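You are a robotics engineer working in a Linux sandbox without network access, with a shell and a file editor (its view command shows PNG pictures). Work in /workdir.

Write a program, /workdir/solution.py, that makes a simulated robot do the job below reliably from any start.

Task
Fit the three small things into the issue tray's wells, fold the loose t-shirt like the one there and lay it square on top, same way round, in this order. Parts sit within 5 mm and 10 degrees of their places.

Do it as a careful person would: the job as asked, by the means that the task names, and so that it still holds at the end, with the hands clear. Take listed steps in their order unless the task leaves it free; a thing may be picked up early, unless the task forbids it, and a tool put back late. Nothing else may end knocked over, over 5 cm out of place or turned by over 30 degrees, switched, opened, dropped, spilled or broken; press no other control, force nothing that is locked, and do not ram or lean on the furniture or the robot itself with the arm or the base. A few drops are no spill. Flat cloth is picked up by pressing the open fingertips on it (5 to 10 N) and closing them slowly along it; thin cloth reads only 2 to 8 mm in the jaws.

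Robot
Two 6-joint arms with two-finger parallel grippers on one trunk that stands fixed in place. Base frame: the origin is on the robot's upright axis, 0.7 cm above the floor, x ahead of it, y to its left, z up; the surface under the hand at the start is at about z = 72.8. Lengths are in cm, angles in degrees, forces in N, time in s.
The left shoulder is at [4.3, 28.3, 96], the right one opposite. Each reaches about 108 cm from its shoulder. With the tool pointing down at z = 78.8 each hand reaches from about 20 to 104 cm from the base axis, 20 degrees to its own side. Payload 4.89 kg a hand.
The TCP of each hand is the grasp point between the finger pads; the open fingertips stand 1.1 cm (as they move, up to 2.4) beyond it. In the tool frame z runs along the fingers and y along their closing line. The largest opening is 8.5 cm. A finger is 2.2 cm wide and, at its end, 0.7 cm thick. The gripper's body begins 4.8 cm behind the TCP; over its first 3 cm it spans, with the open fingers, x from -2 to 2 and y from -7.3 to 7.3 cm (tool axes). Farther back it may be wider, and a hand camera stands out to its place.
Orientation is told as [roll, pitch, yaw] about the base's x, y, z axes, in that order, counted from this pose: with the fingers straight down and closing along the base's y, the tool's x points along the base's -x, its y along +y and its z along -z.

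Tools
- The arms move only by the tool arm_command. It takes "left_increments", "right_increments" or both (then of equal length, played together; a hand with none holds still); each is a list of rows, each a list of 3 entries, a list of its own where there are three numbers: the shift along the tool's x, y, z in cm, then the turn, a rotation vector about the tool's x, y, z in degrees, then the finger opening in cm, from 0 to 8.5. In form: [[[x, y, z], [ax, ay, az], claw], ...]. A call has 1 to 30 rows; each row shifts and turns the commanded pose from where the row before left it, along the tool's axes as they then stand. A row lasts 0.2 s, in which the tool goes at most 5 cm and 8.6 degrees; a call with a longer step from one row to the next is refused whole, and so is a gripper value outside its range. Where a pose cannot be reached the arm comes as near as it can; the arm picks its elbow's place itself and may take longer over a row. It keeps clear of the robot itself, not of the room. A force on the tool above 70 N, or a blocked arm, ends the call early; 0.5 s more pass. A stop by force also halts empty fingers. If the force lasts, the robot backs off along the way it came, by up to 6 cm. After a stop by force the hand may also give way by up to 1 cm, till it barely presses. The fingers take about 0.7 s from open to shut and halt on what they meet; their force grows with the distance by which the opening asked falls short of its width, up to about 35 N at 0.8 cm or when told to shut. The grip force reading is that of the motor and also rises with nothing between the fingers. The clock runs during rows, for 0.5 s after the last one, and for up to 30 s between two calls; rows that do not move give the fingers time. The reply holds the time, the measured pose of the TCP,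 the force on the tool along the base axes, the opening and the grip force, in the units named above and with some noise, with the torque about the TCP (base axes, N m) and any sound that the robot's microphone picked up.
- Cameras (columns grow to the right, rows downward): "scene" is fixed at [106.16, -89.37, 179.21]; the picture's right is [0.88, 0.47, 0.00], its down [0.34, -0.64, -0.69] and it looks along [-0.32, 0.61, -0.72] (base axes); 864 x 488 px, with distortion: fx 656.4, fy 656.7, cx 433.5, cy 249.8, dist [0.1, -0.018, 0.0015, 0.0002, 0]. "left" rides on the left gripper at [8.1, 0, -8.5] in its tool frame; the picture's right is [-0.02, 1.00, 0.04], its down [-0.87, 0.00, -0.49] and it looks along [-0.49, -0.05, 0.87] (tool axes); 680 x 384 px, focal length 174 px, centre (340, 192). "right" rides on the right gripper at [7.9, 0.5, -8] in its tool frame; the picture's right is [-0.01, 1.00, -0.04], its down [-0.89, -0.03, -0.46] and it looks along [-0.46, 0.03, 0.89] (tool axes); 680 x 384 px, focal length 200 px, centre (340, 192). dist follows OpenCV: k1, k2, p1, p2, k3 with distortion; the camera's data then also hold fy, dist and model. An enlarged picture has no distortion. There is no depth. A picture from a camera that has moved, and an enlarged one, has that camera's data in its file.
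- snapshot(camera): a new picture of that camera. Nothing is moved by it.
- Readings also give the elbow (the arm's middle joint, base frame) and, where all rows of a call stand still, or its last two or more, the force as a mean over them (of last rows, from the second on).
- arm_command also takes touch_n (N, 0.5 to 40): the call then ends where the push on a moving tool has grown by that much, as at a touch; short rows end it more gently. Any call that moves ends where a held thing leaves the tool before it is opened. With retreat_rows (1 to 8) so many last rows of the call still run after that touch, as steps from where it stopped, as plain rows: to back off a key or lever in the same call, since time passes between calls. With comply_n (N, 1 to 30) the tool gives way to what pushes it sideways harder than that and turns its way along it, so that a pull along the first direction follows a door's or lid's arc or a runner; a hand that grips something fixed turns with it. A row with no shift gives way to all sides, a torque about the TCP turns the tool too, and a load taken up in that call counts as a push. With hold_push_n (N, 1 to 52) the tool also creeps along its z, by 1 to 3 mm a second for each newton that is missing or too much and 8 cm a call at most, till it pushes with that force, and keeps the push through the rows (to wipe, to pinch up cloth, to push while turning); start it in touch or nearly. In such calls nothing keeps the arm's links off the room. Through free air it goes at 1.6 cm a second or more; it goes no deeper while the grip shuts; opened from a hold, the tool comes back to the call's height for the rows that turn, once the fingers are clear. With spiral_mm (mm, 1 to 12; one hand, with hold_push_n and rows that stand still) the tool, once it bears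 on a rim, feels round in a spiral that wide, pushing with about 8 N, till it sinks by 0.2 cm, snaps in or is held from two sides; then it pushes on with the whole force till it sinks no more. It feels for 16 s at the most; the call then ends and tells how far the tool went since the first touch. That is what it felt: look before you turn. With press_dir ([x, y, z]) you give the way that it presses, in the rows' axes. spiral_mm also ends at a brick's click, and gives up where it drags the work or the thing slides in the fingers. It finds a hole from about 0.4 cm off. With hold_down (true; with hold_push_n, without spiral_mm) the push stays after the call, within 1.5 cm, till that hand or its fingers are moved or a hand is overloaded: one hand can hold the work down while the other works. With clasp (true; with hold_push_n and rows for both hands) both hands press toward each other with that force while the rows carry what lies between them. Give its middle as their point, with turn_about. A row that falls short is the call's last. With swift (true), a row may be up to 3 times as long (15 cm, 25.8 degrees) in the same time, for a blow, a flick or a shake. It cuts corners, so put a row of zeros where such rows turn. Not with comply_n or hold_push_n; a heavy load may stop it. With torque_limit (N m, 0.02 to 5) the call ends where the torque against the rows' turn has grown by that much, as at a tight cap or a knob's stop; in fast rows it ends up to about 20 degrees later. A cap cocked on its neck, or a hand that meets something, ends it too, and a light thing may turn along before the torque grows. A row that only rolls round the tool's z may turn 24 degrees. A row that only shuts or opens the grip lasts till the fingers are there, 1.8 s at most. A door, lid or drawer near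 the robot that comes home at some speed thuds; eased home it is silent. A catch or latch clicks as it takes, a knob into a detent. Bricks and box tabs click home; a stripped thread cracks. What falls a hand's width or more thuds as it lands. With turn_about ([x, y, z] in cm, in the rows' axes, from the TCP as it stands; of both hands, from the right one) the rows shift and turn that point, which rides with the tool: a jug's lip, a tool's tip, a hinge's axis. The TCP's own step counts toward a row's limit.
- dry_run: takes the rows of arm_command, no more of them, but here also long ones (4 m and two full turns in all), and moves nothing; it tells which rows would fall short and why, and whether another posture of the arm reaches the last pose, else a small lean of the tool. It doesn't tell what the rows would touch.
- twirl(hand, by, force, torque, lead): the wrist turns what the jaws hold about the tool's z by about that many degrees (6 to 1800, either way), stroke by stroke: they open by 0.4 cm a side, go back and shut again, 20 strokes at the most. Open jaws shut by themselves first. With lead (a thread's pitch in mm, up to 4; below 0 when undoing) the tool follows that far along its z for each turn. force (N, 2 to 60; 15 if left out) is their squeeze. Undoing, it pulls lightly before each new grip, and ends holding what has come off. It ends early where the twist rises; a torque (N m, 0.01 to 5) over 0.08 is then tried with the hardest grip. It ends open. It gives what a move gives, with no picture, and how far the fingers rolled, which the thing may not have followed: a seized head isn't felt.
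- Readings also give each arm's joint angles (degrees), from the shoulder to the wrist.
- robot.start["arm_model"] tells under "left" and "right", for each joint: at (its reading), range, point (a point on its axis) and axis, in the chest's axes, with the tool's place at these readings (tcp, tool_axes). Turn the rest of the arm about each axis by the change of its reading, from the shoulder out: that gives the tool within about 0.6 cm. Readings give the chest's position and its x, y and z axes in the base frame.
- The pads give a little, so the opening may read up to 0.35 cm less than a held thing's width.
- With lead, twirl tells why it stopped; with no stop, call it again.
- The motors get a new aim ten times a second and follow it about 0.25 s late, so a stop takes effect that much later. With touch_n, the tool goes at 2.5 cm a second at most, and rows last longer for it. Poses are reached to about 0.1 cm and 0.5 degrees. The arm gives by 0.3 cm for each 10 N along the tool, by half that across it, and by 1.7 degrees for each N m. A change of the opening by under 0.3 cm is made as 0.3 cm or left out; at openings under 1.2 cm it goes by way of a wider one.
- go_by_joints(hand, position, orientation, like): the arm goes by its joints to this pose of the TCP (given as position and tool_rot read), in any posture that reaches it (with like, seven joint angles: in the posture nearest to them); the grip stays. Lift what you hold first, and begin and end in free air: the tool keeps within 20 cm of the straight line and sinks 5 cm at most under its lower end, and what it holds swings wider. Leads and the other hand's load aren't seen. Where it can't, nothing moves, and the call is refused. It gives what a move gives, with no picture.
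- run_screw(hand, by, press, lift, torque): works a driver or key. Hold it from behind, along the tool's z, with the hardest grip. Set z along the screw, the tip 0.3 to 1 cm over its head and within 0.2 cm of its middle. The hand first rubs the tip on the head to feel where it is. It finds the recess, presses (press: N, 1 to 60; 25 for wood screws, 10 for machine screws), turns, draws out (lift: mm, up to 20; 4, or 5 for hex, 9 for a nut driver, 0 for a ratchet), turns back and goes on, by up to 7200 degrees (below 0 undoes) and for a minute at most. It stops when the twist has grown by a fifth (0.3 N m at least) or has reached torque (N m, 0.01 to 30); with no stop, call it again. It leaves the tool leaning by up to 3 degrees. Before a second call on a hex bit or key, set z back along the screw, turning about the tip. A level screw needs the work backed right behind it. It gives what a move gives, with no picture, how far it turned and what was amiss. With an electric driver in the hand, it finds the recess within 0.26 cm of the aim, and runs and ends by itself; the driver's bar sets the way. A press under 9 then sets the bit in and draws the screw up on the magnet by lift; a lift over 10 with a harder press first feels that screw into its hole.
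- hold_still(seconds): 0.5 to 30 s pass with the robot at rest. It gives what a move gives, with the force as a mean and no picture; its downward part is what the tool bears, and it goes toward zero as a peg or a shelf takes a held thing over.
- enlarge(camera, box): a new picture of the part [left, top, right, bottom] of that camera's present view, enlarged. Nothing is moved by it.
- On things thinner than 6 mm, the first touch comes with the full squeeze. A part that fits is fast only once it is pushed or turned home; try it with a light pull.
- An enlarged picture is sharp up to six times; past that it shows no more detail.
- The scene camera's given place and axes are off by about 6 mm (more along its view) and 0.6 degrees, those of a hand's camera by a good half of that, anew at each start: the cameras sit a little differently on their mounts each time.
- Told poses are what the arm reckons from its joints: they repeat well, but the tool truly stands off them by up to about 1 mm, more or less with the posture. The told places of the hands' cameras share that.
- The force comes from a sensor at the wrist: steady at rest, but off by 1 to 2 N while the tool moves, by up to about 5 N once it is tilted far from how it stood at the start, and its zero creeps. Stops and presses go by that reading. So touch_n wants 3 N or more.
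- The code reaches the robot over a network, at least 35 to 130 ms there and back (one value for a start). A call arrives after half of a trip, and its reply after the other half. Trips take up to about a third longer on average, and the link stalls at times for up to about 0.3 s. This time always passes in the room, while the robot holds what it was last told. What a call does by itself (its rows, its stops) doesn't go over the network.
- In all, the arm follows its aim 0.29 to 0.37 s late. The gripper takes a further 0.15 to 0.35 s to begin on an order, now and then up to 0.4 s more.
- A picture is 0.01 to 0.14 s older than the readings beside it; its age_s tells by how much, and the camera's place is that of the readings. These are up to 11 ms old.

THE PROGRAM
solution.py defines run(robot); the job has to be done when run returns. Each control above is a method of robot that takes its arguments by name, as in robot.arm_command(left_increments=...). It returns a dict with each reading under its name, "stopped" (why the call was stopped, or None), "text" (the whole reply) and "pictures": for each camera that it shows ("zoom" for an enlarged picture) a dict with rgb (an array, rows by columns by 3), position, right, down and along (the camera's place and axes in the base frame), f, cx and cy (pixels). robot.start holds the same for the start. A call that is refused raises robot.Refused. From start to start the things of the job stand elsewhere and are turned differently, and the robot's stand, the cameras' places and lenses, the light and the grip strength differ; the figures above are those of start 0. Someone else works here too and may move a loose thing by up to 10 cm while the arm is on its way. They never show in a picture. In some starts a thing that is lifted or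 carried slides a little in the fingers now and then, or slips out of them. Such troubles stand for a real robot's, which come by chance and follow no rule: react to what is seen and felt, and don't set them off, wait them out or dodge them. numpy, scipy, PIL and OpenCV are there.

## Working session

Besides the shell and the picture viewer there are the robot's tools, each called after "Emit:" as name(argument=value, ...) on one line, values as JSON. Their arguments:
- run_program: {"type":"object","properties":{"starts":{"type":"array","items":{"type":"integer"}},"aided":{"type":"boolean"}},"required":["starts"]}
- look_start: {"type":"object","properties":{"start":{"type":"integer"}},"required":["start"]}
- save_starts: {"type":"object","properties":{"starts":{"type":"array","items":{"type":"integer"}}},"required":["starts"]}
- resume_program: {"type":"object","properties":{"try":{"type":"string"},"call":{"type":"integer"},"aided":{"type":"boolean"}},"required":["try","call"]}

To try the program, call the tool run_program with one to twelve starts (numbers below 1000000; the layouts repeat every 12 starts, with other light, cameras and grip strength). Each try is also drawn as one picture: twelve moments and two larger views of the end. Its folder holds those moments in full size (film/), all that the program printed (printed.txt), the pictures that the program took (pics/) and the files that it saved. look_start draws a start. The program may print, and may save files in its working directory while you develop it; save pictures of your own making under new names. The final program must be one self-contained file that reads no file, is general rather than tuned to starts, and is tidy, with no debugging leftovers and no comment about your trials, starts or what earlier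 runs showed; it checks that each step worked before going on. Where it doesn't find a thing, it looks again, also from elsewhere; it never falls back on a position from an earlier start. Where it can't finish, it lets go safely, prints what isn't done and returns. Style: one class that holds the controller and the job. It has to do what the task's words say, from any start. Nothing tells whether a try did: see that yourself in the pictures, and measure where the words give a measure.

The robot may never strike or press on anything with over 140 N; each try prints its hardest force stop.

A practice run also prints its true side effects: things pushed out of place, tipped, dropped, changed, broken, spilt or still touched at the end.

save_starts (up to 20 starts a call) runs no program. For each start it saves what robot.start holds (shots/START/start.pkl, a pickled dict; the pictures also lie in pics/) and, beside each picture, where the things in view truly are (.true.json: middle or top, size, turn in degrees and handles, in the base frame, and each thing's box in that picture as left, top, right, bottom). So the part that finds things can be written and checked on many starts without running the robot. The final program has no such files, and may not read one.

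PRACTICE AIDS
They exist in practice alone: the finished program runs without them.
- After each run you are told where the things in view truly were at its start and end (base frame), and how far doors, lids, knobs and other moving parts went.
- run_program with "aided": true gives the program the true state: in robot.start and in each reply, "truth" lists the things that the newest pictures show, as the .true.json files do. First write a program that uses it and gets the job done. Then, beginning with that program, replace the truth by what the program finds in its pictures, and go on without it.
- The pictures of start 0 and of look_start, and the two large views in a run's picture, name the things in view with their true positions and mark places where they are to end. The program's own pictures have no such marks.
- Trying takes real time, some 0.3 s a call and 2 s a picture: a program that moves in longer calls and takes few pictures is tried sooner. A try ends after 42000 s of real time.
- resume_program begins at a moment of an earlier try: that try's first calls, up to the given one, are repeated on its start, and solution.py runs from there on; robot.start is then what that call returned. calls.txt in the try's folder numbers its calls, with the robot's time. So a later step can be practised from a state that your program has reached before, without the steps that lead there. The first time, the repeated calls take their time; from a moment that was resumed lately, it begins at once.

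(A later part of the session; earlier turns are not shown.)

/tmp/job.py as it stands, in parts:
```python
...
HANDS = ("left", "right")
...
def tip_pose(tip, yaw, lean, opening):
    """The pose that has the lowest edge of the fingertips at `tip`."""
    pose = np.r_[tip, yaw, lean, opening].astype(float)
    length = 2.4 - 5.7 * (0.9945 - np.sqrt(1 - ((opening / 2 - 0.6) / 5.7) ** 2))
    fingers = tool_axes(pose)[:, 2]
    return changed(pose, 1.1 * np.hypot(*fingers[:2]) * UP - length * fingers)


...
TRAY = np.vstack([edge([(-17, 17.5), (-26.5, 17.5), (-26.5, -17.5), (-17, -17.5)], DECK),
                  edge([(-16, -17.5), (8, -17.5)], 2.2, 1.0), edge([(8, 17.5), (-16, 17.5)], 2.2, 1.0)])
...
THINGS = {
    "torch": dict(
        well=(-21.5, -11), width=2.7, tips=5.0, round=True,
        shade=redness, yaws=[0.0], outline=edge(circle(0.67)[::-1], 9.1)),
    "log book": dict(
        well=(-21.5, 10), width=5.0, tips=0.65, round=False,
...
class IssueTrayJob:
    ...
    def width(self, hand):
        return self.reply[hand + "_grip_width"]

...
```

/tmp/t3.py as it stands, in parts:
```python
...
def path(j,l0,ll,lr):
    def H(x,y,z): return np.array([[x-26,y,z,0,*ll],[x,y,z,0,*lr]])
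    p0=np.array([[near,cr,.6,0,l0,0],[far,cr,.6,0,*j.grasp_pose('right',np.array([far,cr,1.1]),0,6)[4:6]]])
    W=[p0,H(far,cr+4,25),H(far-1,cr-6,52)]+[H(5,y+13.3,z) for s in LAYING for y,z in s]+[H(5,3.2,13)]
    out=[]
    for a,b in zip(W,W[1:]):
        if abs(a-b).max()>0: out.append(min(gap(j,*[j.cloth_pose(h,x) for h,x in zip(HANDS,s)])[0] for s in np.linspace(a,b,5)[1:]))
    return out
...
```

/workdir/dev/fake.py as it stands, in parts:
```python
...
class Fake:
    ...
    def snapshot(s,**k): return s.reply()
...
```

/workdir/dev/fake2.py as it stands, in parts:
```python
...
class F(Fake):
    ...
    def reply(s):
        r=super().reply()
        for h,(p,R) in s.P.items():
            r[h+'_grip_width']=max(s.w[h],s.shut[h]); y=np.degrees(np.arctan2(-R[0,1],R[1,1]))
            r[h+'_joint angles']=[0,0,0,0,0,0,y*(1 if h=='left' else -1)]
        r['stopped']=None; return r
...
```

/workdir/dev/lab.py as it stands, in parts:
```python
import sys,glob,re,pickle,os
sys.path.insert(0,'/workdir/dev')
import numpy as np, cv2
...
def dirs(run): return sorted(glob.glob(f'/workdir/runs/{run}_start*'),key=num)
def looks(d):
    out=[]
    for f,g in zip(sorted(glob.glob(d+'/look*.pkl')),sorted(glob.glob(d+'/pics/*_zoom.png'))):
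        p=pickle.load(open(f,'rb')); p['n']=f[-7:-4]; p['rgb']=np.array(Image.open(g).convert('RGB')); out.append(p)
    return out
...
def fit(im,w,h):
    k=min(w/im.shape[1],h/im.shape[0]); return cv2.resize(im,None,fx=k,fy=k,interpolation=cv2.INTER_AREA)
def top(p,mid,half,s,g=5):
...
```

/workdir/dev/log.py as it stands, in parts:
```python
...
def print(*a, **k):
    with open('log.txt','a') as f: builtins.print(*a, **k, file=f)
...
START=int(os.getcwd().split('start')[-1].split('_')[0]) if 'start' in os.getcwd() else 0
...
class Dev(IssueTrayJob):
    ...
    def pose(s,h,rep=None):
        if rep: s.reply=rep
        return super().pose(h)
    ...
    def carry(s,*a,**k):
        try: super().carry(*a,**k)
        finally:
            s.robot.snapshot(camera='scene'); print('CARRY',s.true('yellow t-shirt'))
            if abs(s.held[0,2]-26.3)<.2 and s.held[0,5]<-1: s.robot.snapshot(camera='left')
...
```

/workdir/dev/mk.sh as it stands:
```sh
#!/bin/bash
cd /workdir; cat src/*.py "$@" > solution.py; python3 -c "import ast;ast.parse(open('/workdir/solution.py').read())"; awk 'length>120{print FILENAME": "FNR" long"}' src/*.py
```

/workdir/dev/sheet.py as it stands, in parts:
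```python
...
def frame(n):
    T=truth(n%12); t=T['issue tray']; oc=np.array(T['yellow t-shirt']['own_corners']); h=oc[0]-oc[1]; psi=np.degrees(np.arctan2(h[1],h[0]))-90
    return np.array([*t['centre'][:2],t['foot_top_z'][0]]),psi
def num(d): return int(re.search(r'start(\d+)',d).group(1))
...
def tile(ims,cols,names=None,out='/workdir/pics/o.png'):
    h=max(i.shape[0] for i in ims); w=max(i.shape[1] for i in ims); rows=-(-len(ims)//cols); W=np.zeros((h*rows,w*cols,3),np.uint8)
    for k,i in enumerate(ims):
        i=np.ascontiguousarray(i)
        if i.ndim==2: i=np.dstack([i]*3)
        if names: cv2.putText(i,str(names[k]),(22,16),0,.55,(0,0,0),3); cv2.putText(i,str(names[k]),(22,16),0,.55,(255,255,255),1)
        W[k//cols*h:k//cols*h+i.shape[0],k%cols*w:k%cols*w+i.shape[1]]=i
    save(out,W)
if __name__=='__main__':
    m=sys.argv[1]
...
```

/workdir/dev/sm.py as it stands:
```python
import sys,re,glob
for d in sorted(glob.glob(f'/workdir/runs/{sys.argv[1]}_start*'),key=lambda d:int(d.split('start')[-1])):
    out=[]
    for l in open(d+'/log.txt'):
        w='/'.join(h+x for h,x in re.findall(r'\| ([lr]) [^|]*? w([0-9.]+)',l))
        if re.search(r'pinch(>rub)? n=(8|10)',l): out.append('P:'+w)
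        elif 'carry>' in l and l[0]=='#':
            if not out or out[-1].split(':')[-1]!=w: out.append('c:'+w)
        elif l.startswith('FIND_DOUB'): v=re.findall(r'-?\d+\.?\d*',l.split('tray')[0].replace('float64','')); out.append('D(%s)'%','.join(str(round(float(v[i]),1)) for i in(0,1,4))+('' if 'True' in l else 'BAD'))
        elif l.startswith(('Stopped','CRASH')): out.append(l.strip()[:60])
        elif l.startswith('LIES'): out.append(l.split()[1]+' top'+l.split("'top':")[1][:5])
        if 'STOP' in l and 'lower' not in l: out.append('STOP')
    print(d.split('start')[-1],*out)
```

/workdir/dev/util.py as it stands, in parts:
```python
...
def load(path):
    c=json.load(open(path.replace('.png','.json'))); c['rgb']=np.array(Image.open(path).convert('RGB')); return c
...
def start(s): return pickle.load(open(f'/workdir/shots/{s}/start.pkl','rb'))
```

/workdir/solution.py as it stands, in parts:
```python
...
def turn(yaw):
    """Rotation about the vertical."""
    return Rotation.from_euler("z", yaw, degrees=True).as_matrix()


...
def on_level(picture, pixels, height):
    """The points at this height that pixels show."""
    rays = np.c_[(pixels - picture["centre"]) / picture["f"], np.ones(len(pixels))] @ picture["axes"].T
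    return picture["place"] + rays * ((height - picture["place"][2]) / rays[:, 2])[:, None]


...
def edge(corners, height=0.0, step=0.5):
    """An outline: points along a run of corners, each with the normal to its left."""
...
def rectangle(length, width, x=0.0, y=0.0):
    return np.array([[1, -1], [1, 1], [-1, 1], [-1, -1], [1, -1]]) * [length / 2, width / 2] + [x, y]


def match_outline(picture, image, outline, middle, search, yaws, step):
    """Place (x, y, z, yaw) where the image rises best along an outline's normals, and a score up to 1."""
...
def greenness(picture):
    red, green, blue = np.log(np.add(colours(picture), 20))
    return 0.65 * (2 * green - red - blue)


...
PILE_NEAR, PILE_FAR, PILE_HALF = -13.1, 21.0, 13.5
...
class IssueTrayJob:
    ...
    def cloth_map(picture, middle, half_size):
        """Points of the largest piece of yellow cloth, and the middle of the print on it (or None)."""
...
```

View /workdir/runs/031_start2400/film.png

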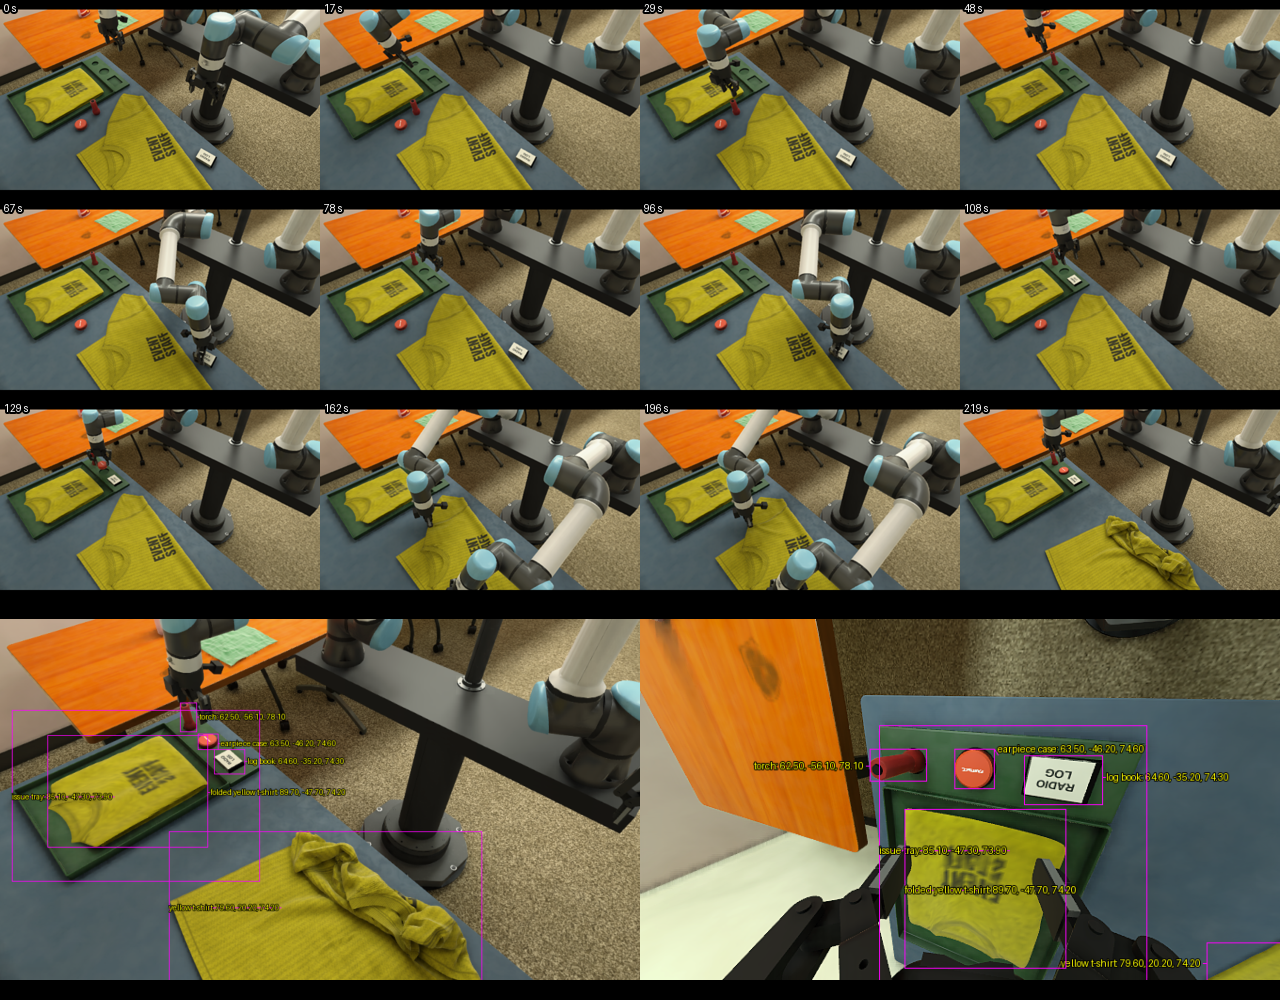

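```bash
cd /workdir; cp solution.py dev/v031.py; cat > dev/fin.py <<'E'
"""Final folds of unlogged runs, in the frame of the tray as found in the same picture."""
import sys; sys.path.insert(0,'/workdir/dev')
from lab import *
import sheet, json
def pic(f,n):
    o,psi=sheet.frame(n); c=json.load(open(f[:-3]+'json')); R=turn(psi)
    return dict(rgb=np.array(Image.open(f).convert('RGB')),f=c['f'],centre=np.array([c['cx'],c['cy']])-.5,place=(np.array(c['position'])-o)@R,axes=R.T@np.array([c['right'],c['down'],c['along']]).T)
if __name__=='__main__':
  ims=[];nm=[]
  for d in dirs(sys.argv[1]):
    n=num(d); P=[pic(f,n) for f in sorted(glob.glob(d+'/pics/*_zoom.png'))]
    aim=lambda p:on_level(p,np.array([p['rgb'].shape[1::-1]])/2,np.array([4.]))[0]
    c=[p for p in P if np.linalg.norm(p['place'][:2]-(-7.5,13.5))<22 and 43<p['place'][2]<49 and np.linalg.norm(aim(p)[:2]-(-7.5,13.5))<9]
    if len(c)<2: print(n,'no fold picture',len(c)); continue
    p=c[-1]; rim=np.vstack([edge([(-16,-17.5),(24,-17.5)],2.2,1.),edge([(24,17.5),(-16,17.5)],2.2,1.)])
    rim=np.vstack([rim,edge([(26.5,-16),(26.5,16)],2.2,1.)])
    t,sc=match_outline(p,greenness(p),rim,np.array([-11.2,13.4,0]),(3,3),np.arange(-3,3.1,.25),.1)
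    p['place']=(p['place']-t[:3])@turn(t[3]); p['axes']=turn(t[3]).T@p['axes']
    cloth,logo=IssueTrayJob.cloth_map(p,np.array([4.,0,4]),(26,22)); e=np.percentile(cloth[:,:2],(.05,99.95),axis=0)
    print(n,'tray',t.round(1),round(float(sc),2),'out near/right/far/left',((e-[(PILE_NEAR,-PILE_HALF),(PILE_FAR,PILE_HALF)])*[[-1],[1]]).ravel().round(1),'size',(e[1]-e[0]).round(1),'print',None if logo is None else logo[:2].round(1))
    im=top(p,(4,0,4),(23,19.5),8,50); cv2.rectangle(im,(48,48),(264,321),(255,0,0)); ims.append(im); nm.append(n)
  tile(ims,4,nm)
E
python3 dev/fin.py 031; sed -n 95,112p runs/031_start2400/calls.txt; ls runs/031_start2400/pics/*.png | tail -9
```

```text
2400 no fold picture 1
2401 tray [-11.9  12.8   0.    1.2] 0.77 out near/right/far/left [-0.5 -0.3  0.2  0.1] size [33.8 26.8] print [-2.7  0.3]
2402 tray [-11.8  13.6   0.    0.8] 0.65 out near/right/far/left [-0.3 -0.3  0.4 -0.3] size [34.2 26.4] print [-1.5  0.4]
2403 tray [-11.2  13.5   0.    0.5] 0.7 out near/right/far/left [-0.3 -0.3  0.9  0.5] size [34.7 27.2] print [-2.9  0.5]
2404 tray [-11.5  13.6   0.    1.8] 0.47 out near/right/far/left [-0.9 -0.1  0.2 -0.5] size [33.4 26.4] print [-1.   0.3]
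2405 tray [-11.4  13.8   0.    0.5] 0.72 out near/right/far/left [-0.9 -0.3  0.2 -0.1] size [33.4 26.6] print [-2.1  0.6]
2406 tray [-11.9  13.1   0.    0.8] 0.66 out near/right/far/left [-0.5  0.3  1.4  0.7] size [35. 28.] print [-1.7  0.7]
2407 tray [-10.7  13.5   0.    0.5] 0.73 out near/right/far/left [-0.5 -0.1 -0.2  0.1] size [33.4 27. ] print [-3.   1.1]
2408 tray [-12.   13.9   0.    0.8] 0.5 out near/right/far/left [-0.7 -0.5  0.4 -0.5] size [33.8 26. ] print [-1.3  0.6]
2409 tray [-10.9  13.4   0.    0.5] 0.64 out near/right/far/left [-0.3  0.1 -0.2 -0.3] size [33.6 26.8] print [-1.9  0. ]
2410 tray [-11.7  13.2   0.    0.8] 0.73 out near/right/far/left [-0.7  0.3  1.4  0.9] size [34.8 28.2] print [-2.3  0.3]
2411 tray [-11.4  13.7   0.    0.8] 0.75 out near/right/far/left [-0.1  0.3 -0.4 -0.1] size [33.6 27.2] print [-2.8  0.7]
95 139.5 s arm_command
96 139.6 s enlarge
97 142.9 s arm_command
98 143.0 s enlarge
99 148.0 s arm_command
100 149.2 s arm_command
101 162.0 s arm_command
102 165.8 s arm_command
103 166.8 s arm_command
104 168.7 s arm_command
105 169.9 s arm_command
106 182.7 s arm_command
107 184.3 s arm_command
108 185.3 s arm_command
109 186.4 s arm_command
110 187.6 s arm_command
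111 195.6 s arm_command
112 198.9 s arm_command
runs/031_start2400/pics/116_zoom.png
runs/031_start2400/pics/118_zoom.png
runs/031_start2400/pics/120_zoom.png
runs/031_start2400/pics/145_zoom.png
runs/031_start2400/pics/147_zoom.png
runs/031_start2400/pics/149_zoom.png
runs/031_start2400/pics/151_zoom.png
runs/031_start2400/pics/153_zoom.png
runs/031_start2400/pics/156_zoom.png
```

View /workdir/pics/o.png

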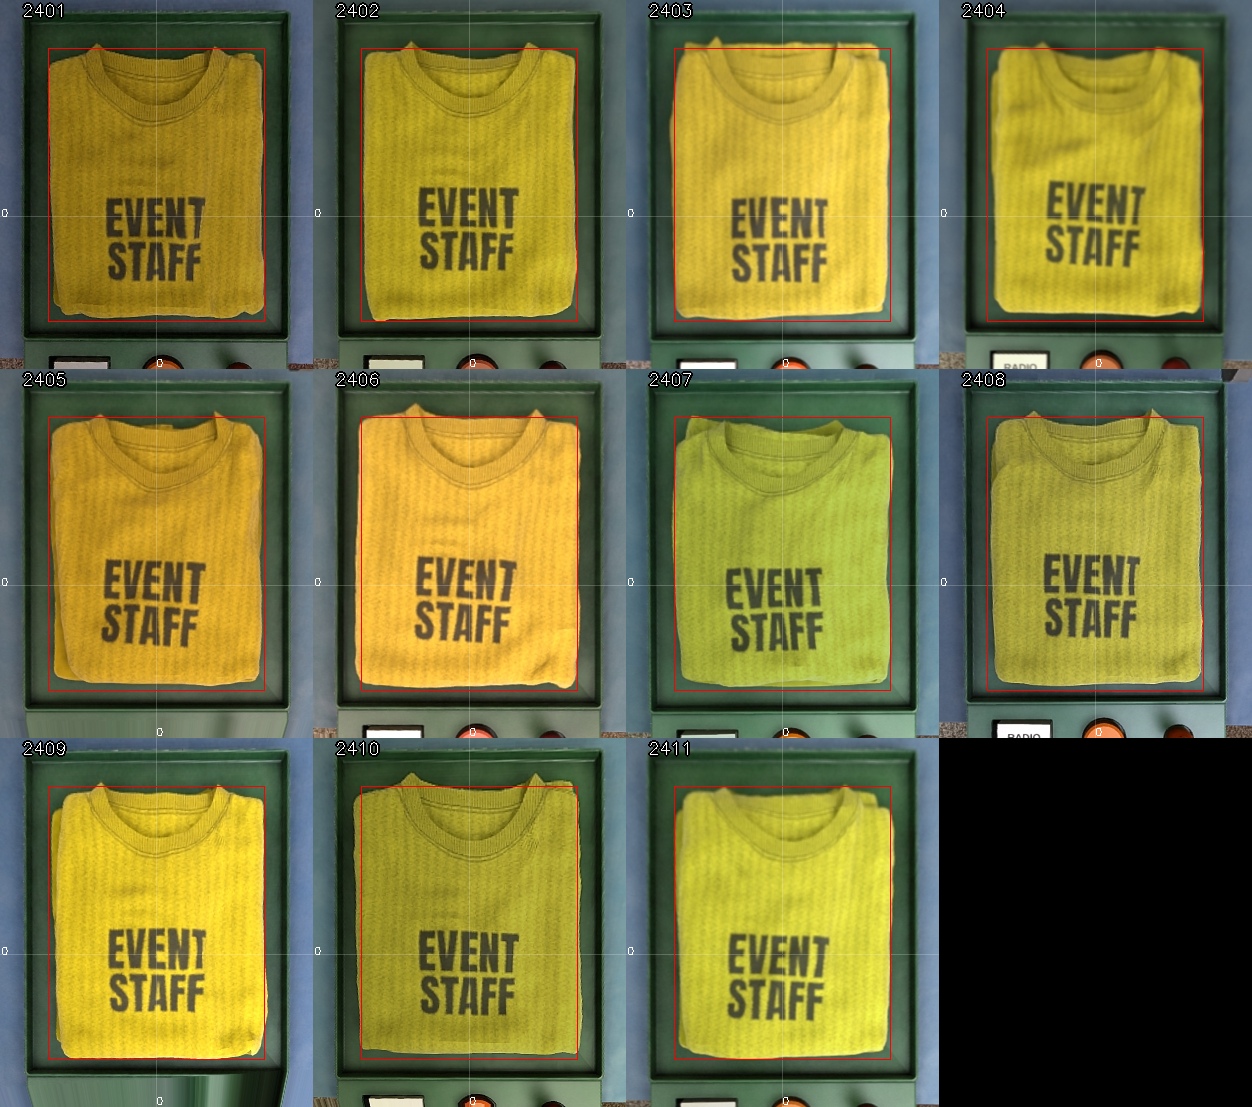

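```bash
cd /workdir; cat > dev/r3.py <<'E'
def run(robot):
    r=robot.start
    builtins.print({k:r[k] for k in r if k.endswith(('position','rot','force','width')) or k=='stopped'})
    for c in('scene','left','right'): t=robot.snapshot(camera=c)
    builtins.print([ (x['own_corners'],x['neck']) for x in t.get('truth',[]) if x['name']=='yellow t-shirt'])
    r=robot.hold_still(seconds=1); builtins.print(r['left_grip_width'],r['right_grip_width']); robot.snapshot(camera='scene')
E
dev/mk.sh dev/log.py dev/r3.py
```

```text
(no output)
```

Emit:
resume_program(try="031_start2400", call=112, aided=true)

```text
start 2400: the program ran to its end; ended at 201 s after 5 calls; force stops 0; side effects: staff tee is still touched; picture: runs/032_start2400/film.png
truly, at the start (base frame, cm): log book middle [69.2, 30.0, 73.7], turned -82.0 degrees; earpiece case middle [94.9, -23.9, 74.0], turned -130.0 degrees; torch middle [85.1, -25.2, 77.5], turned -109.0 degrees; yellow t-shirt middle [86.3, 11.0, 73.3], its own corners (two of the hem, then the upper outer ends) [[110.0, 36.6, 73.0], [105.1, -12.9, 73.0], [70.3, -24.4, 73.1], [103.9, 39.1, 73.1]], the middle of its top edge [98.7, 1.0, 73.4], 61% lying open; issue tray middle [85.1, -47.3, 73.9], turned -96.0 degrees; folded yellow t-shirt middle [89.7, -47.7, 74.2]
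truly, at the end (base frame, cm): log book middle [64.6, -35.2, 74.3], turned -96.0 degrees; earpiece case middle [63.5, -46.2, 74.6], turned -95.0 degrees; torch middle [62.5, -56.1, 78.1], turned -112.0 degrees; yellow t-shirt middle [80.5, 19.7, 77.7], its own corners (two of the hem, then the upper outer ends) [[113.3, 35.8, 73.0], [101.5, -11.7, 73.0], [77.9, 4.3, 75.5], [76.2, 31.9, 83.7]], the middle of its top edge [77.5, 25.0, 83.3], 55% lying open; new speaker middle [83.3, 56.9, 73.5], turned -51.0 degrees
{'stopped': 'stopped in row 12 (right hand): the held thing left the tool; the commanded pose is now the measured one', 'left_position': [73.9, 34.74, 101.21], 'left_tool_rot': [0.1, 0.0, -5.7], 'left_wrist_force': [-0.3, 0.2, -2.3], 'left_grip_width': 0.41, 'left_grasp_force': 5.5, 'right_position': [70.25, -1.63, 101.27], 'right_tool_rot': [0.1, 0.1, -5.4], 'right_wrist_force': [0.6, -0.7, 0.8], 'right_grip_width': 0.08, 'right_grasp_force': 0.0, 'chest position': [-0.0, 0.01, 96.01]}
[([[113.3, 35.8, 73.0], [101.5, -11.7, 73.0], [77.9, 4.3, 75.5], [76.1, 31.9, 83.7]], [77.4, 25.1, 83.3])]
0.41 0.08
```

```bash
cd /workdir; python3 - <<'E'
import sys; sys.path.insert(0,'/workdir/dev')
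from lab import *
fs=sorted(glob.glob('runs/032_start2400/pics/*.png'))[:3]+['runs/031_start2400/film/'+f for f in sorted(os.listdir('runs/031_start2400/film'))[9:11]]+['runs/031_start2400/pics/120_zoom.png']
tile([fit(np.array(Image.open(f).convert('RGB')),760,430) for f in fs],2,[f[-14:] for f in fs])
E
grep -h "straighten>.*rub n=8\|PINCH.* 2$" runs/030_start120/log.txt runs/030_start122/log.txt runs/023_start108/log.txt runs/020_start108/log.txt runs/019_start108/log.txt runs/018_start96/log.txt runs/023_start84/log.txt | cut -c1-220; grep -h -A3 "straighten>.*rub n=8" runs/030_start12[0134]/log.txt | grep "carry" | cut -c1-220
```

```text
PINCH [11.41 68.96  0.3 ] [-2.82 33.73  0.3 ] -22.0 {'left': 0.0, 'right': 0.0} {'left': 3.1, 'right': 4.5} 2
#81 [475s t=124.0] straighten>pinch>pinch>rub n=8 | l [10.8, 69.1, 3.0, -22.4, 21.4, -9.1] F[-1.8, -3.5, 4.5] w0.68 | r [-2.8, 33.8, 2.6, -22.1, 0.0, 0.1] F[1.4, 1.9, 4.3] w0.36
#86 [970s t=137.6] straighten>pinch>pinch>rub n=8 | l [10.6, 64.9, 3.0, -21.9, 22.4, -9.3] F[-1.3, -2.0, 4.1] w0.44
PINCH [12.01 68.96  0.3 ] [-2.22 33.73  0.3 ] -22.0 {'left': 0.0, 'right': 0.0} {'left': 3.1, 'right': 4.5} 2
#81 [453s t=125.1] straighten>pinch>pinch>rub n=8 | l [11.3, 69.1, 3.1, -22.3, 24.3, -10.1] F[-1.9, -1.7, 3.8] w0.52 | r [-2.2, 33.8, 2.6, -21.9, 0.5, 0.1] F[1.6, 1.1, 3.9] w0.4
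#86 [729s t=133.8] straighten>pinch>pinch>rub n=8 | l [11.2, 64.9, 3.1, -22.2, 25.3, -10.2] F[-0.9, -0.7, 3.3] w0.28
PINCH [12.01 68.96  0.3 ] [-2.22 33.73  0.3 ] -22.0 {'left': 0.0, 'right': 0.0} {'left': 3.1, 'right': 4.5} 2
#81 [504s t=122.4] straighten>pinch>pinch>rub n=8 | l [11.5, 69.1, 2.8, -22.2, 21.4, -9.3] F[-2.1, -4.8, 5.0] w0.32 | r [-2.2, 33.8, 2.6, -21.7, 0.3, 0.2] F[1.1, 2.9, 3.7] w0.35
PINCH [-0.9 81.3  0.3] [-0.9 43.3  0.3] 0.0 {'left': 0.0, 'right': 0.0} {'left': 3.1, 'right': 3.1} 2
#95 [1209s t=152.1] straighten>pinch>pinch>rub n=8 | l [-0.9, 81.3, 2.7, 0.0, 0.4, 0.0] F[-1.0, -1.9, 4.2] w0.56 | r [-0.9, 43.4, 2.8, -0.1, 0.4, 0.4] F[0.4, 2.4, 3.8] w0.32
#100 [1691s t=165.6] straighten>pinch>pinch>rub n=8 | l [0.6, 77.2, 2.8, -0.1, -0.0, -0.0] F[0.0, -0.1, 3.8] w0.49
PINCH [12.01 68.96  0.3 ] [-2.22 33.73  0.3 ] -22.0 {'left': 0.0, 'right': 0.0} {'left': 3.1, 'right': 4.5} 2
#19 [321s t=38.9] straighten>pinch>pinch>rub n=8 | l [11.5, 69.0, 2.8, -22.3, 21.2, -8.9] F[-2.5, -3.8, 5.9] w0.32 | r [-2.2, 33.7, 2.6, -22.1, 0.1, -0.0] F[1.1, 2.9, 3.4] w0.35
PINCH [12.01 68.96  0.3 ] [-2.22 33.73  0.3 ] -22.0 {'left': 0.0, 'right': 0.0} {'left': 3.1, 'right': 4.5} 2
#101 [248s t=145.1] straighten>pinch>pinch>rub n=8 | l [11.5, 68.9, 2.8, -21.9, 21.2, -8.9] F[-2.1, -4.0, 4.5] w0.32 | r [-2.1, 33.7, 2.6, -22.2, 0.4, 0.2] F[0.6, 1.9, 3.4] w0.28
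PINCH [ 1.  77.1  0.3] [ 1.  47.1  0.3] 0.0 {'left': 0.0, 'right': 0.0} {'left': 3.1, 'right': 3.1} 2
#115 [612s t=171.9] straighten>pinch>pinch>rub n=8 | l [1.0, 76.9, 2.7, 0.0, 0.2, -0.2] F[-1.5, -1.8, 3.3] w0.28 | r [0.7, 47.2, 2.9, 0.0, 10.0, 0.0] F[0.3, 1.4, 3.5] w0.21
PINCH [10.65 69.75  0.3 ] [-3.59 34.52  0.3 ] -22.0 {'left': 0.0, 'right': 0.0} {'left': 3.4, 'right': 4.5} 2
#81 [407s t=126.8] straighten>pinch>pinch>rub n=8 | l [10.1, 70.0, 2.8, -22.3, 20.6, -8.5] F[-1.3, -1.7, 4.3] w0.23 | r [-3.6, 34.5, 2.6, -21.8, 0.1, 0.2] F[0.8, 3.6, 4.2] w0.49
PINCH [12.91 68.66  0.3 ] [-1.32 33.43  0.3 ] -22.0 {'left': 0.0, 'right': 0.0} {'left': 3.1, 'right': 4.5} 2
#82 [368s t=129.0] straighten>pinch>pinch>rub n=8 | l [12.2, 68.9, 2.9, -22.0, 20.5, -8.4] F[-1.4, -0.2, 3.8] w0.23 | r [-1.3, 33.5, 2.7, -22.2, 0.2, -0.1] F[1.5, 1.6, 3.4] w0.36
#87 [1078s t=140.8] carry>carry>go n=11 | l [-17.7, 76.3, 28.2, 0.1, 0.1, 0.2] F[0.3, -1.0, -0.5] w0.4 | r [-19.3, 43.7, 28.2, 0.1, -0.2, 0.2] F[-0.1, 0.2, -0.5] w0.36
#89 [1139s t=142.8] carry>carry>go n=6 | l [-38.3, 76.3, 24.5, 0.1, -0.1, -0.2] F[0.7, -0.3, 0.2] w0.4 | r [-39.8, 43.8, 24.3, 0.1, 0.3, -0.1] F[-0.1, 0.4, 0.0] w0.36
#82 [599s t=127.8] carry>carry>go n=12 | l [-19.2, 80.0, 28.2, -0.1, 0.0, 0.2] F[0.0, -0.2, -0.3] w0.32 | r [-19.3, 43.8, 28.2, -0.1, 0.2, -0.1] F[-0.1, 0.8, -0.5] w0.4
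#84 [655s t=129.9] carry>carry>go n=6 | l [-39.8, 80.0, 24.4, 0.4, -0.0, 0.2] F[0.2, -0.4, 0.0] w0.32 | r [-39.8, 43.8, 24.4, -0.1, -0.1, 0.0] F[-0.3, 0.5, -0.7] w0.4
#82 [577s t=138.2] carry>carry>go n=12 | l [-19.4, 79.8, 28.1, 0.2, 0.3, -0.1] F[0.1, -0.6, -0.6] w0.25 | r [-19.2, 43.5, 28.3, 0.1, -0.1, -0.1] F[0.3, 0.6, 0.2] w0.4
#84 [629s t=140.4] carry>carry>go n=6 | l [-39.8, 79.6, 24.4, 0.1, -0.1, -0.1] F[0.2, -0.6, -0.4] w0.25 | r [-39.9, 43.5, 24.5, 0.1, -0.0, -0.0] F[0.7, 0.6, 0.0] w0.4
#103 [653s t=155.6] carry>carry>go n=12 | l [-19.3, 80.3, 28.2, 0.0, -0.2, -0.0] F[0.6, -1.0, -0.3] w0.2 | r [-19.2, 44.1, 28.2, 0.1, -0.3, -0.0] F[0.2, 0.6, -1.0] w0.36
#105 [712s t=157.6] carry>carry>go n=6 | l [-39.8, 80.3, 24.3, 0.0, 0.4, 0.1] F[0.7, -0.2, 0.5] w0.2 | r [-39.8, 44.1, 24.3, 0.0, 0.2, -0.2] F[-0.2, 0.6, -0.8] w0.36
```

View /workdir/pics/o.png

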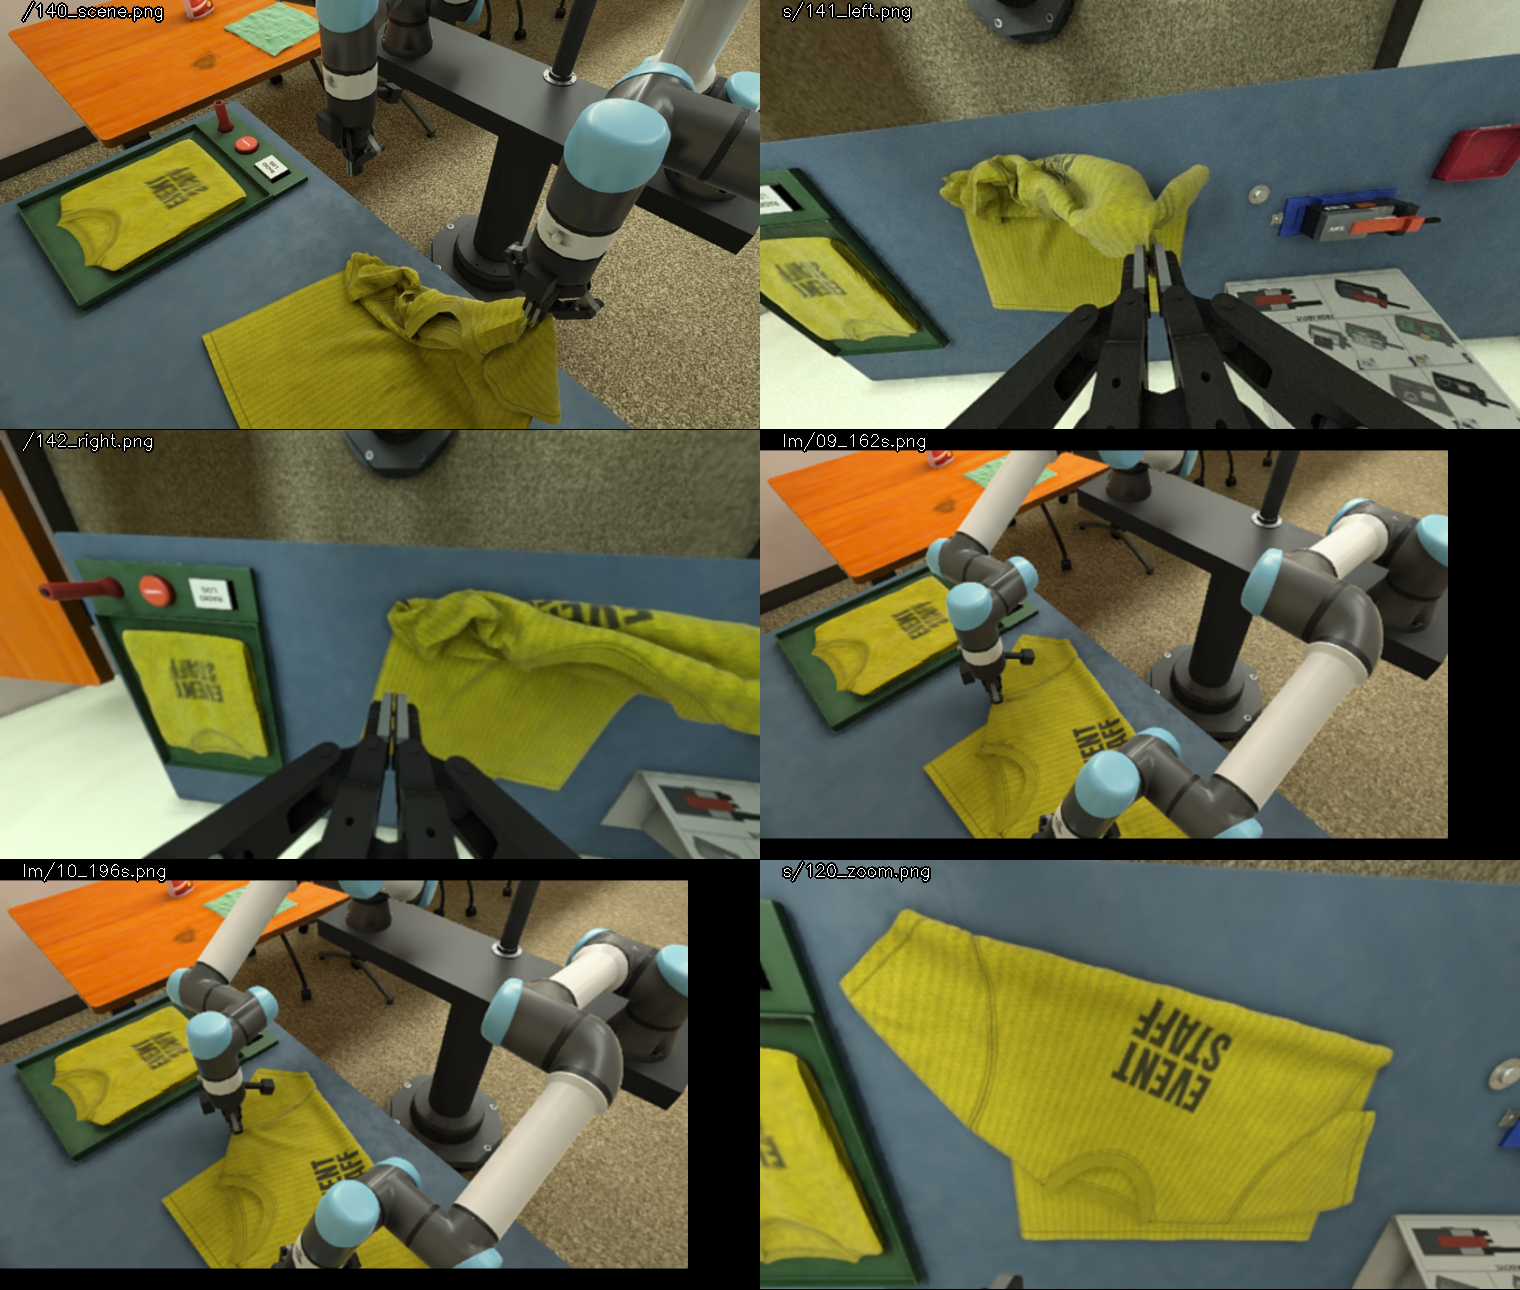

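```bash
cd /workdir; cat > dev/r3.py <<'E'
def start_h1(robot):
    import sys; sys.path.insert(0,'/workdir/dev')
    if 'right' not in robot.start.get('pictures',{}): robot.start['pictures']=robot.snapshot(camera='right')['pictures']
    s=Dev(robot); o,psi=pickle.load(open('/workdir/dev/frames.pkl','rb'))[START%12]; s.origin,s.axes=o,turn(psi); s.opening={'left':0,'right':0}
    return s
def run(robot):
    s=start_h1(robot)
    def say(): builtins.print(*[(s.pose(h)[:6].round(1).tolist(),s.reply[h+'_wrist_force'],s.width(h),s.reply[h+'_grasp_force']) for h in HANDS])
    say()
    for c in('left','right'): robot.enlarge(camera=c,box=[200,120,480,330])
    def tip(h):
        p=s.pose(h); return np.r_[p[:3]-tip_pose((0,0,0),p[3],p[4:6],0)[:3],p[3:6]]
    s.held=np.array([tip(h) for h in HANDS]); a=s.held; b=a*(1,1,1,.7,1,.7)+(-9,4.2,16,0,0,0)
    E=[(np.array(p)-s.origin)@s.axes for p in([73.9,34.74,101.21],[70.25,-1.63,101.27])]
    c=np.array([np.r_[e-(0,0,2.4),0,0,0] for e in E])
    for H in [(a+b)/2,b,(b+c)/2,c]:
        try: s.carry(H,speed=20)
        except RuntimeError as e: builtins.print(e)
        say()
E
python3 - <<'E'
import sys; sys.path.insert(0,'/workdir/dev')
import sheet,pickle
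pickle.dump([sheet.frame(n) for n in range(12)],open('/workdir/dev/frames.pkl','wb'))
E
dev/mk.sh dev/log.py dev/r3.py
```

```text
(no output)
```

Emit:
resume_program(try="031_start2400", call=111, aided=true)

```text
start 2400: the program ran to its end; ended at 202 s after 11 calls; force stops 0; side effects: staff tee is still touched; picture: runs/033_start2400/film.png
truly, at the start (base frame, cm): log book middle [69.2, 30.0, 73.7], turned -82.0 degrees; earpiece case middle [94.9, -23.9, 74.0], turned -130.0 degrees; torch middle [85.1, -25.2, 77.5], turned -109.0 degrees; yellow t-shirt middle [86.3, 11.0, 73.3], its own corners (two of the hem, then the upper outer ends) [[110.0, 36.6, 73.0], [105.1, -12.9, 73.0], [70.3, -24.4, 73.1], [103.9, 39.1, 73.1]], the middle of its top edge [98.7, 1.0, 73.4], 61% lying open; issue tray middle [85.1, -47.3, 73.9], turned -96.0 degrees; folded yellow t-shirt middle [89.7, -47.7, 74.2]
truly, at the end (base frame, cm): log book middle [64.6, -35.2, 74.3], turned -96.0 degrees; earpiece case middle [63.5, -46.2, 74.6], turned -95.0 degrees; torch middle [62.5, -56.1, 78.1], turned -112.0 degrees; yellow t-shirt middle [80.5, 19.8, 77.8], its own corners (two of the hem, then the upper outer ends) [[113.5, 35.7, 73.0], [101.2, -11.6, 73.0], [77.5, 3.0, 75.5], [75.6, 31.7, 83.8]], the middle of its top edge [77.6, 24.9, 83.5], 55% lying open; new speaker middle [83.3, 56.9, 73.5], turned -51.0 degrees
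([11.1, 69.2, 3.1, -22.2, 21.6, -8.5], [-0.2, 2.3, 3.5], 0.43, 6.6) ([-2.6, 33.8, 2.7, -22.2, 0.1, 0.2], [0.4, -0.3, 4.2], 0.16, 3.3)
([6.6, 71.3, 10.7, -18.9, 21.3, -7.4], [-0.1, 0.8, -1.4], 0.41, 5.6) ([-7.1, 35.8, 10.5, -18.7, -0.1, -0.2], [0.7, -0.6, 0.4], 0.16, 3.1)
([2.1, 73.3, 19.1, -15.8, 21.4, -5.9], [-0.1, 1.2, -3.0], 0.41, 6.0) ([-11.6, 37.9, 18.7, -15.6, 0.1, 0.4], [0.7, -0.3, 0.4], 0.16, 2.3)
([-8.7, 76.9, 23.8, -7.5, 11.1, -3.0], [-0.2, 1.2, -1.1], 0.41, 5.1) ([-15.5, 41.1, 23.6, -8.0, -0.1, 0.1], [0.4, -0.4, 0.1], 0.16, 1.9)
an arm did not get to its place (stopped in row 4 (right hand): the held thing left the tool; the commanded pose is now the measured one)
([-19.2, 80.5, 28.4, -0.0, 0.0, 0.1], [-0.7, 0.7, -1.6], 0.41, 4.9) ([-19.2, 43.9, 28.5, 0.3, 0.1, 0.2], [0.1, -0.5, 0.4], 0.08, 0.0)
```

```bash
cd /workdir; for r in 017 018 019 020 023; do echo == $r; python3 dev/sm.py $r | sed 's/ D(.*//' | tr '\n' ';'; echo; done; python3 - <<'E'
import sys; sys.path.insert(0,'/workdir/dev')
from lab import *
from fin import pic
d='runs/031_start2407'; fs=sorted(glob.glob(d+'/pics/*_zoom.png'))
print([f[-12:-9] for f in fs])
tile([fit(np.array(Image.open(f).convert('RGB')),370,300) for f in fs[-12:]],4,[f[-12:-9] for f in fs[-12:]])
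j=IssueTrayJob.__new__(IssueTrayJob); t=THINGS['log book']
P=[dict(pic(f,2407),tool=np.eye(3)) for f in fs]
for p in P[-4:-2]: print(match_outline(p,t['shade'](p),t['outline'],np.array([-21.5,10,.6]),(3,3),t['yaws'],.12))
print(j.fit(P[-4:-2],t['shade'],t['outline'],np.array([-21.5,10,.6,-90]),(3,3),t['yaws'],.55))
for p in P[-10:-6]: print(j.fit([p],greenness,TRAY,np.zeros(4),(3,3),np.arange(-6,7),.47))
E
for d in runs/031_start*; do echo -n "$d "; awk '{t=$2; if(t-p>6.5 && $1>70) printf "%s:%.0f ",$1,t-p; p=t}' $d/calls.txt; echo; done
```

```text
== 017
84 P:l0.23/r0.4 c:l0.23/r0.36;85 P:l0.35/r0.33 c:l0.33/r0.33;86 P:l0.29/r0.35;87 P:l0.29/r0.35;88 P:l0.32/r0.36 c:l0.29/r0.36;89 STOP P:l0.33/r0.33;90 P:l0.31/r0.47 c:l0.29/r0.44;91 P:l0.33/r0.33;92 P:l0.32/r0.4;93 P:l0.29/r0.36;94 P:l0.25/r0.37 c:l0.19/r0.37;95 P:l0.16/r0.31;
== 018
96 P:l0.23/r0.49 c:l0.2/r0.43 c:l0.2/r0.4;97 STOP P:l0.31/r0.37;98 P:l0.29/r0.29 c:l0.29/r0.23;99 P:l0.65/r0.43 P:l0.67 P:l0.19 P:l0.19 P:l0.19 P:l0.31 c:l0.31/r0.41;100 P:l0.31/r0.36;101 STOP P:l0.28/r0.4;102 P:l0.7/r0.41 P:l0.37 c:l0.37/r0.37;103 P:l0.28/r0.32;104 P:l0.27/r0.41;105 P:l0.32/r0.36;106 P:l0.68/r0.31 P:l0.36 c:l0.36/r0.31;107 P:l0.41/r0.44 c:l0.37/r0.41;
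== 019
108 STOP P:l0.32/r0.28 c:l0.28/r0.28;109 P:l0.35/r0.35;110 P:l0.29/r0.45 c:l0.29/r0.4;111 P:l0.2/r0.36 c:l0.2/r0.33;112 P:l0.18/r0.37;113 P:l0.29/r0.35;114 STOP STOP P:l0.35/r0.31;115 P:l0.32/r0.38 c:l0.28/r0.35;116 P:l0.59/r0.44 P:l0.55 P:l0.48 c:l0.24/r0.4;117 STOP P:l0.33/r0.4 c:l0.29/r0.35;118 P:l0.17/r0.35 c:l0.17/r0.32;119 P:l0.36/r0.32;
== 020
108 P:l0.32/r0.35;109 P:l0.35/r0.45 c:l0.35/r0.4;110 P:l0.35/r0.35 c:l0.32/r0.35;111 P:l0.16/r0.4 c:l0.16/r0.36;112 P:l0.18/r0.33;113 P:l0.29/r0.4 c:l0.29/r0.35;114 P:l0.23/r0.31;115 P:l0.63/r0.49 P:l0.32 c:l0.28/r0.45;116 P:l0.29/r0.35 c:l0.24/r0.35;117 P:l0.29/r0.35 c:l0.29/r0.33;118 P:l0.28/r0.35 c:l0.28/r0.32;119 P:l0.36/r0.36;
== 023
84 STOP P:l0.23/r0.36 c:l0.2/r0.36 c:l0.2/r0.32;85 P:l0.33/r0.35;89 STOP P:l0.33/r0.39;91 P:l0.33/r0.4;93 P:l0.31/r0.36;108 P:l0.32/r0.35;109 P:l0.32/r0.4 c:l0.32/r0.35;111 P:l0.23/r0.33;113 P:l1.17/r0.97 STOP P:l0.29/r0.4 c:l0.24/r0.35;114 P:l0.2/r0.35 c:l0.16/r0.35;115 P:l0.28/r0.45 c:l0.28/r0.38;118 P:l0.24/r0.45 c:l0.24/r0.38;
['005', '007', '009', '012', '014', '017', '019', '021', '024', '026', '038', '041', '043', '046', '048', '050', '053', '065', '067', '070', '072', '074', '076', '089', '091', '094', '115', '139', '149', '151', '175', '186', '189', '191', '193', '195', '197', '199']
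(array([-21.38,  10.12,   0.6 , -90.  ]), np.float32(0.8585582))
(array([-21.38,  10.12,   0.6 , -90.  ]), np.float32(0.85581213))
[-21.46  10.15   0.84 -89.48]
None
None
None
[0.27 0.   0.26 0.07]
runs/031_start2400 101:13 106:13 111:8 
runs/031_start2401 81:9 
runs/031_start2402 101:8 
runs/031_start2403 81:8 103:10 
runs/031_start2404 81:8 
runs/031_start2405 81:8 
runs/031_start2406 81:8 103:7 
runs/031_start2407 81:8 103:8 127:10 
runs/031_start2408 81:9 103:10 
runs/031_start2409 101:9 123:11 
runs/031_start2410 82:9 104:10 
runs/031_start2411 103:10 
```

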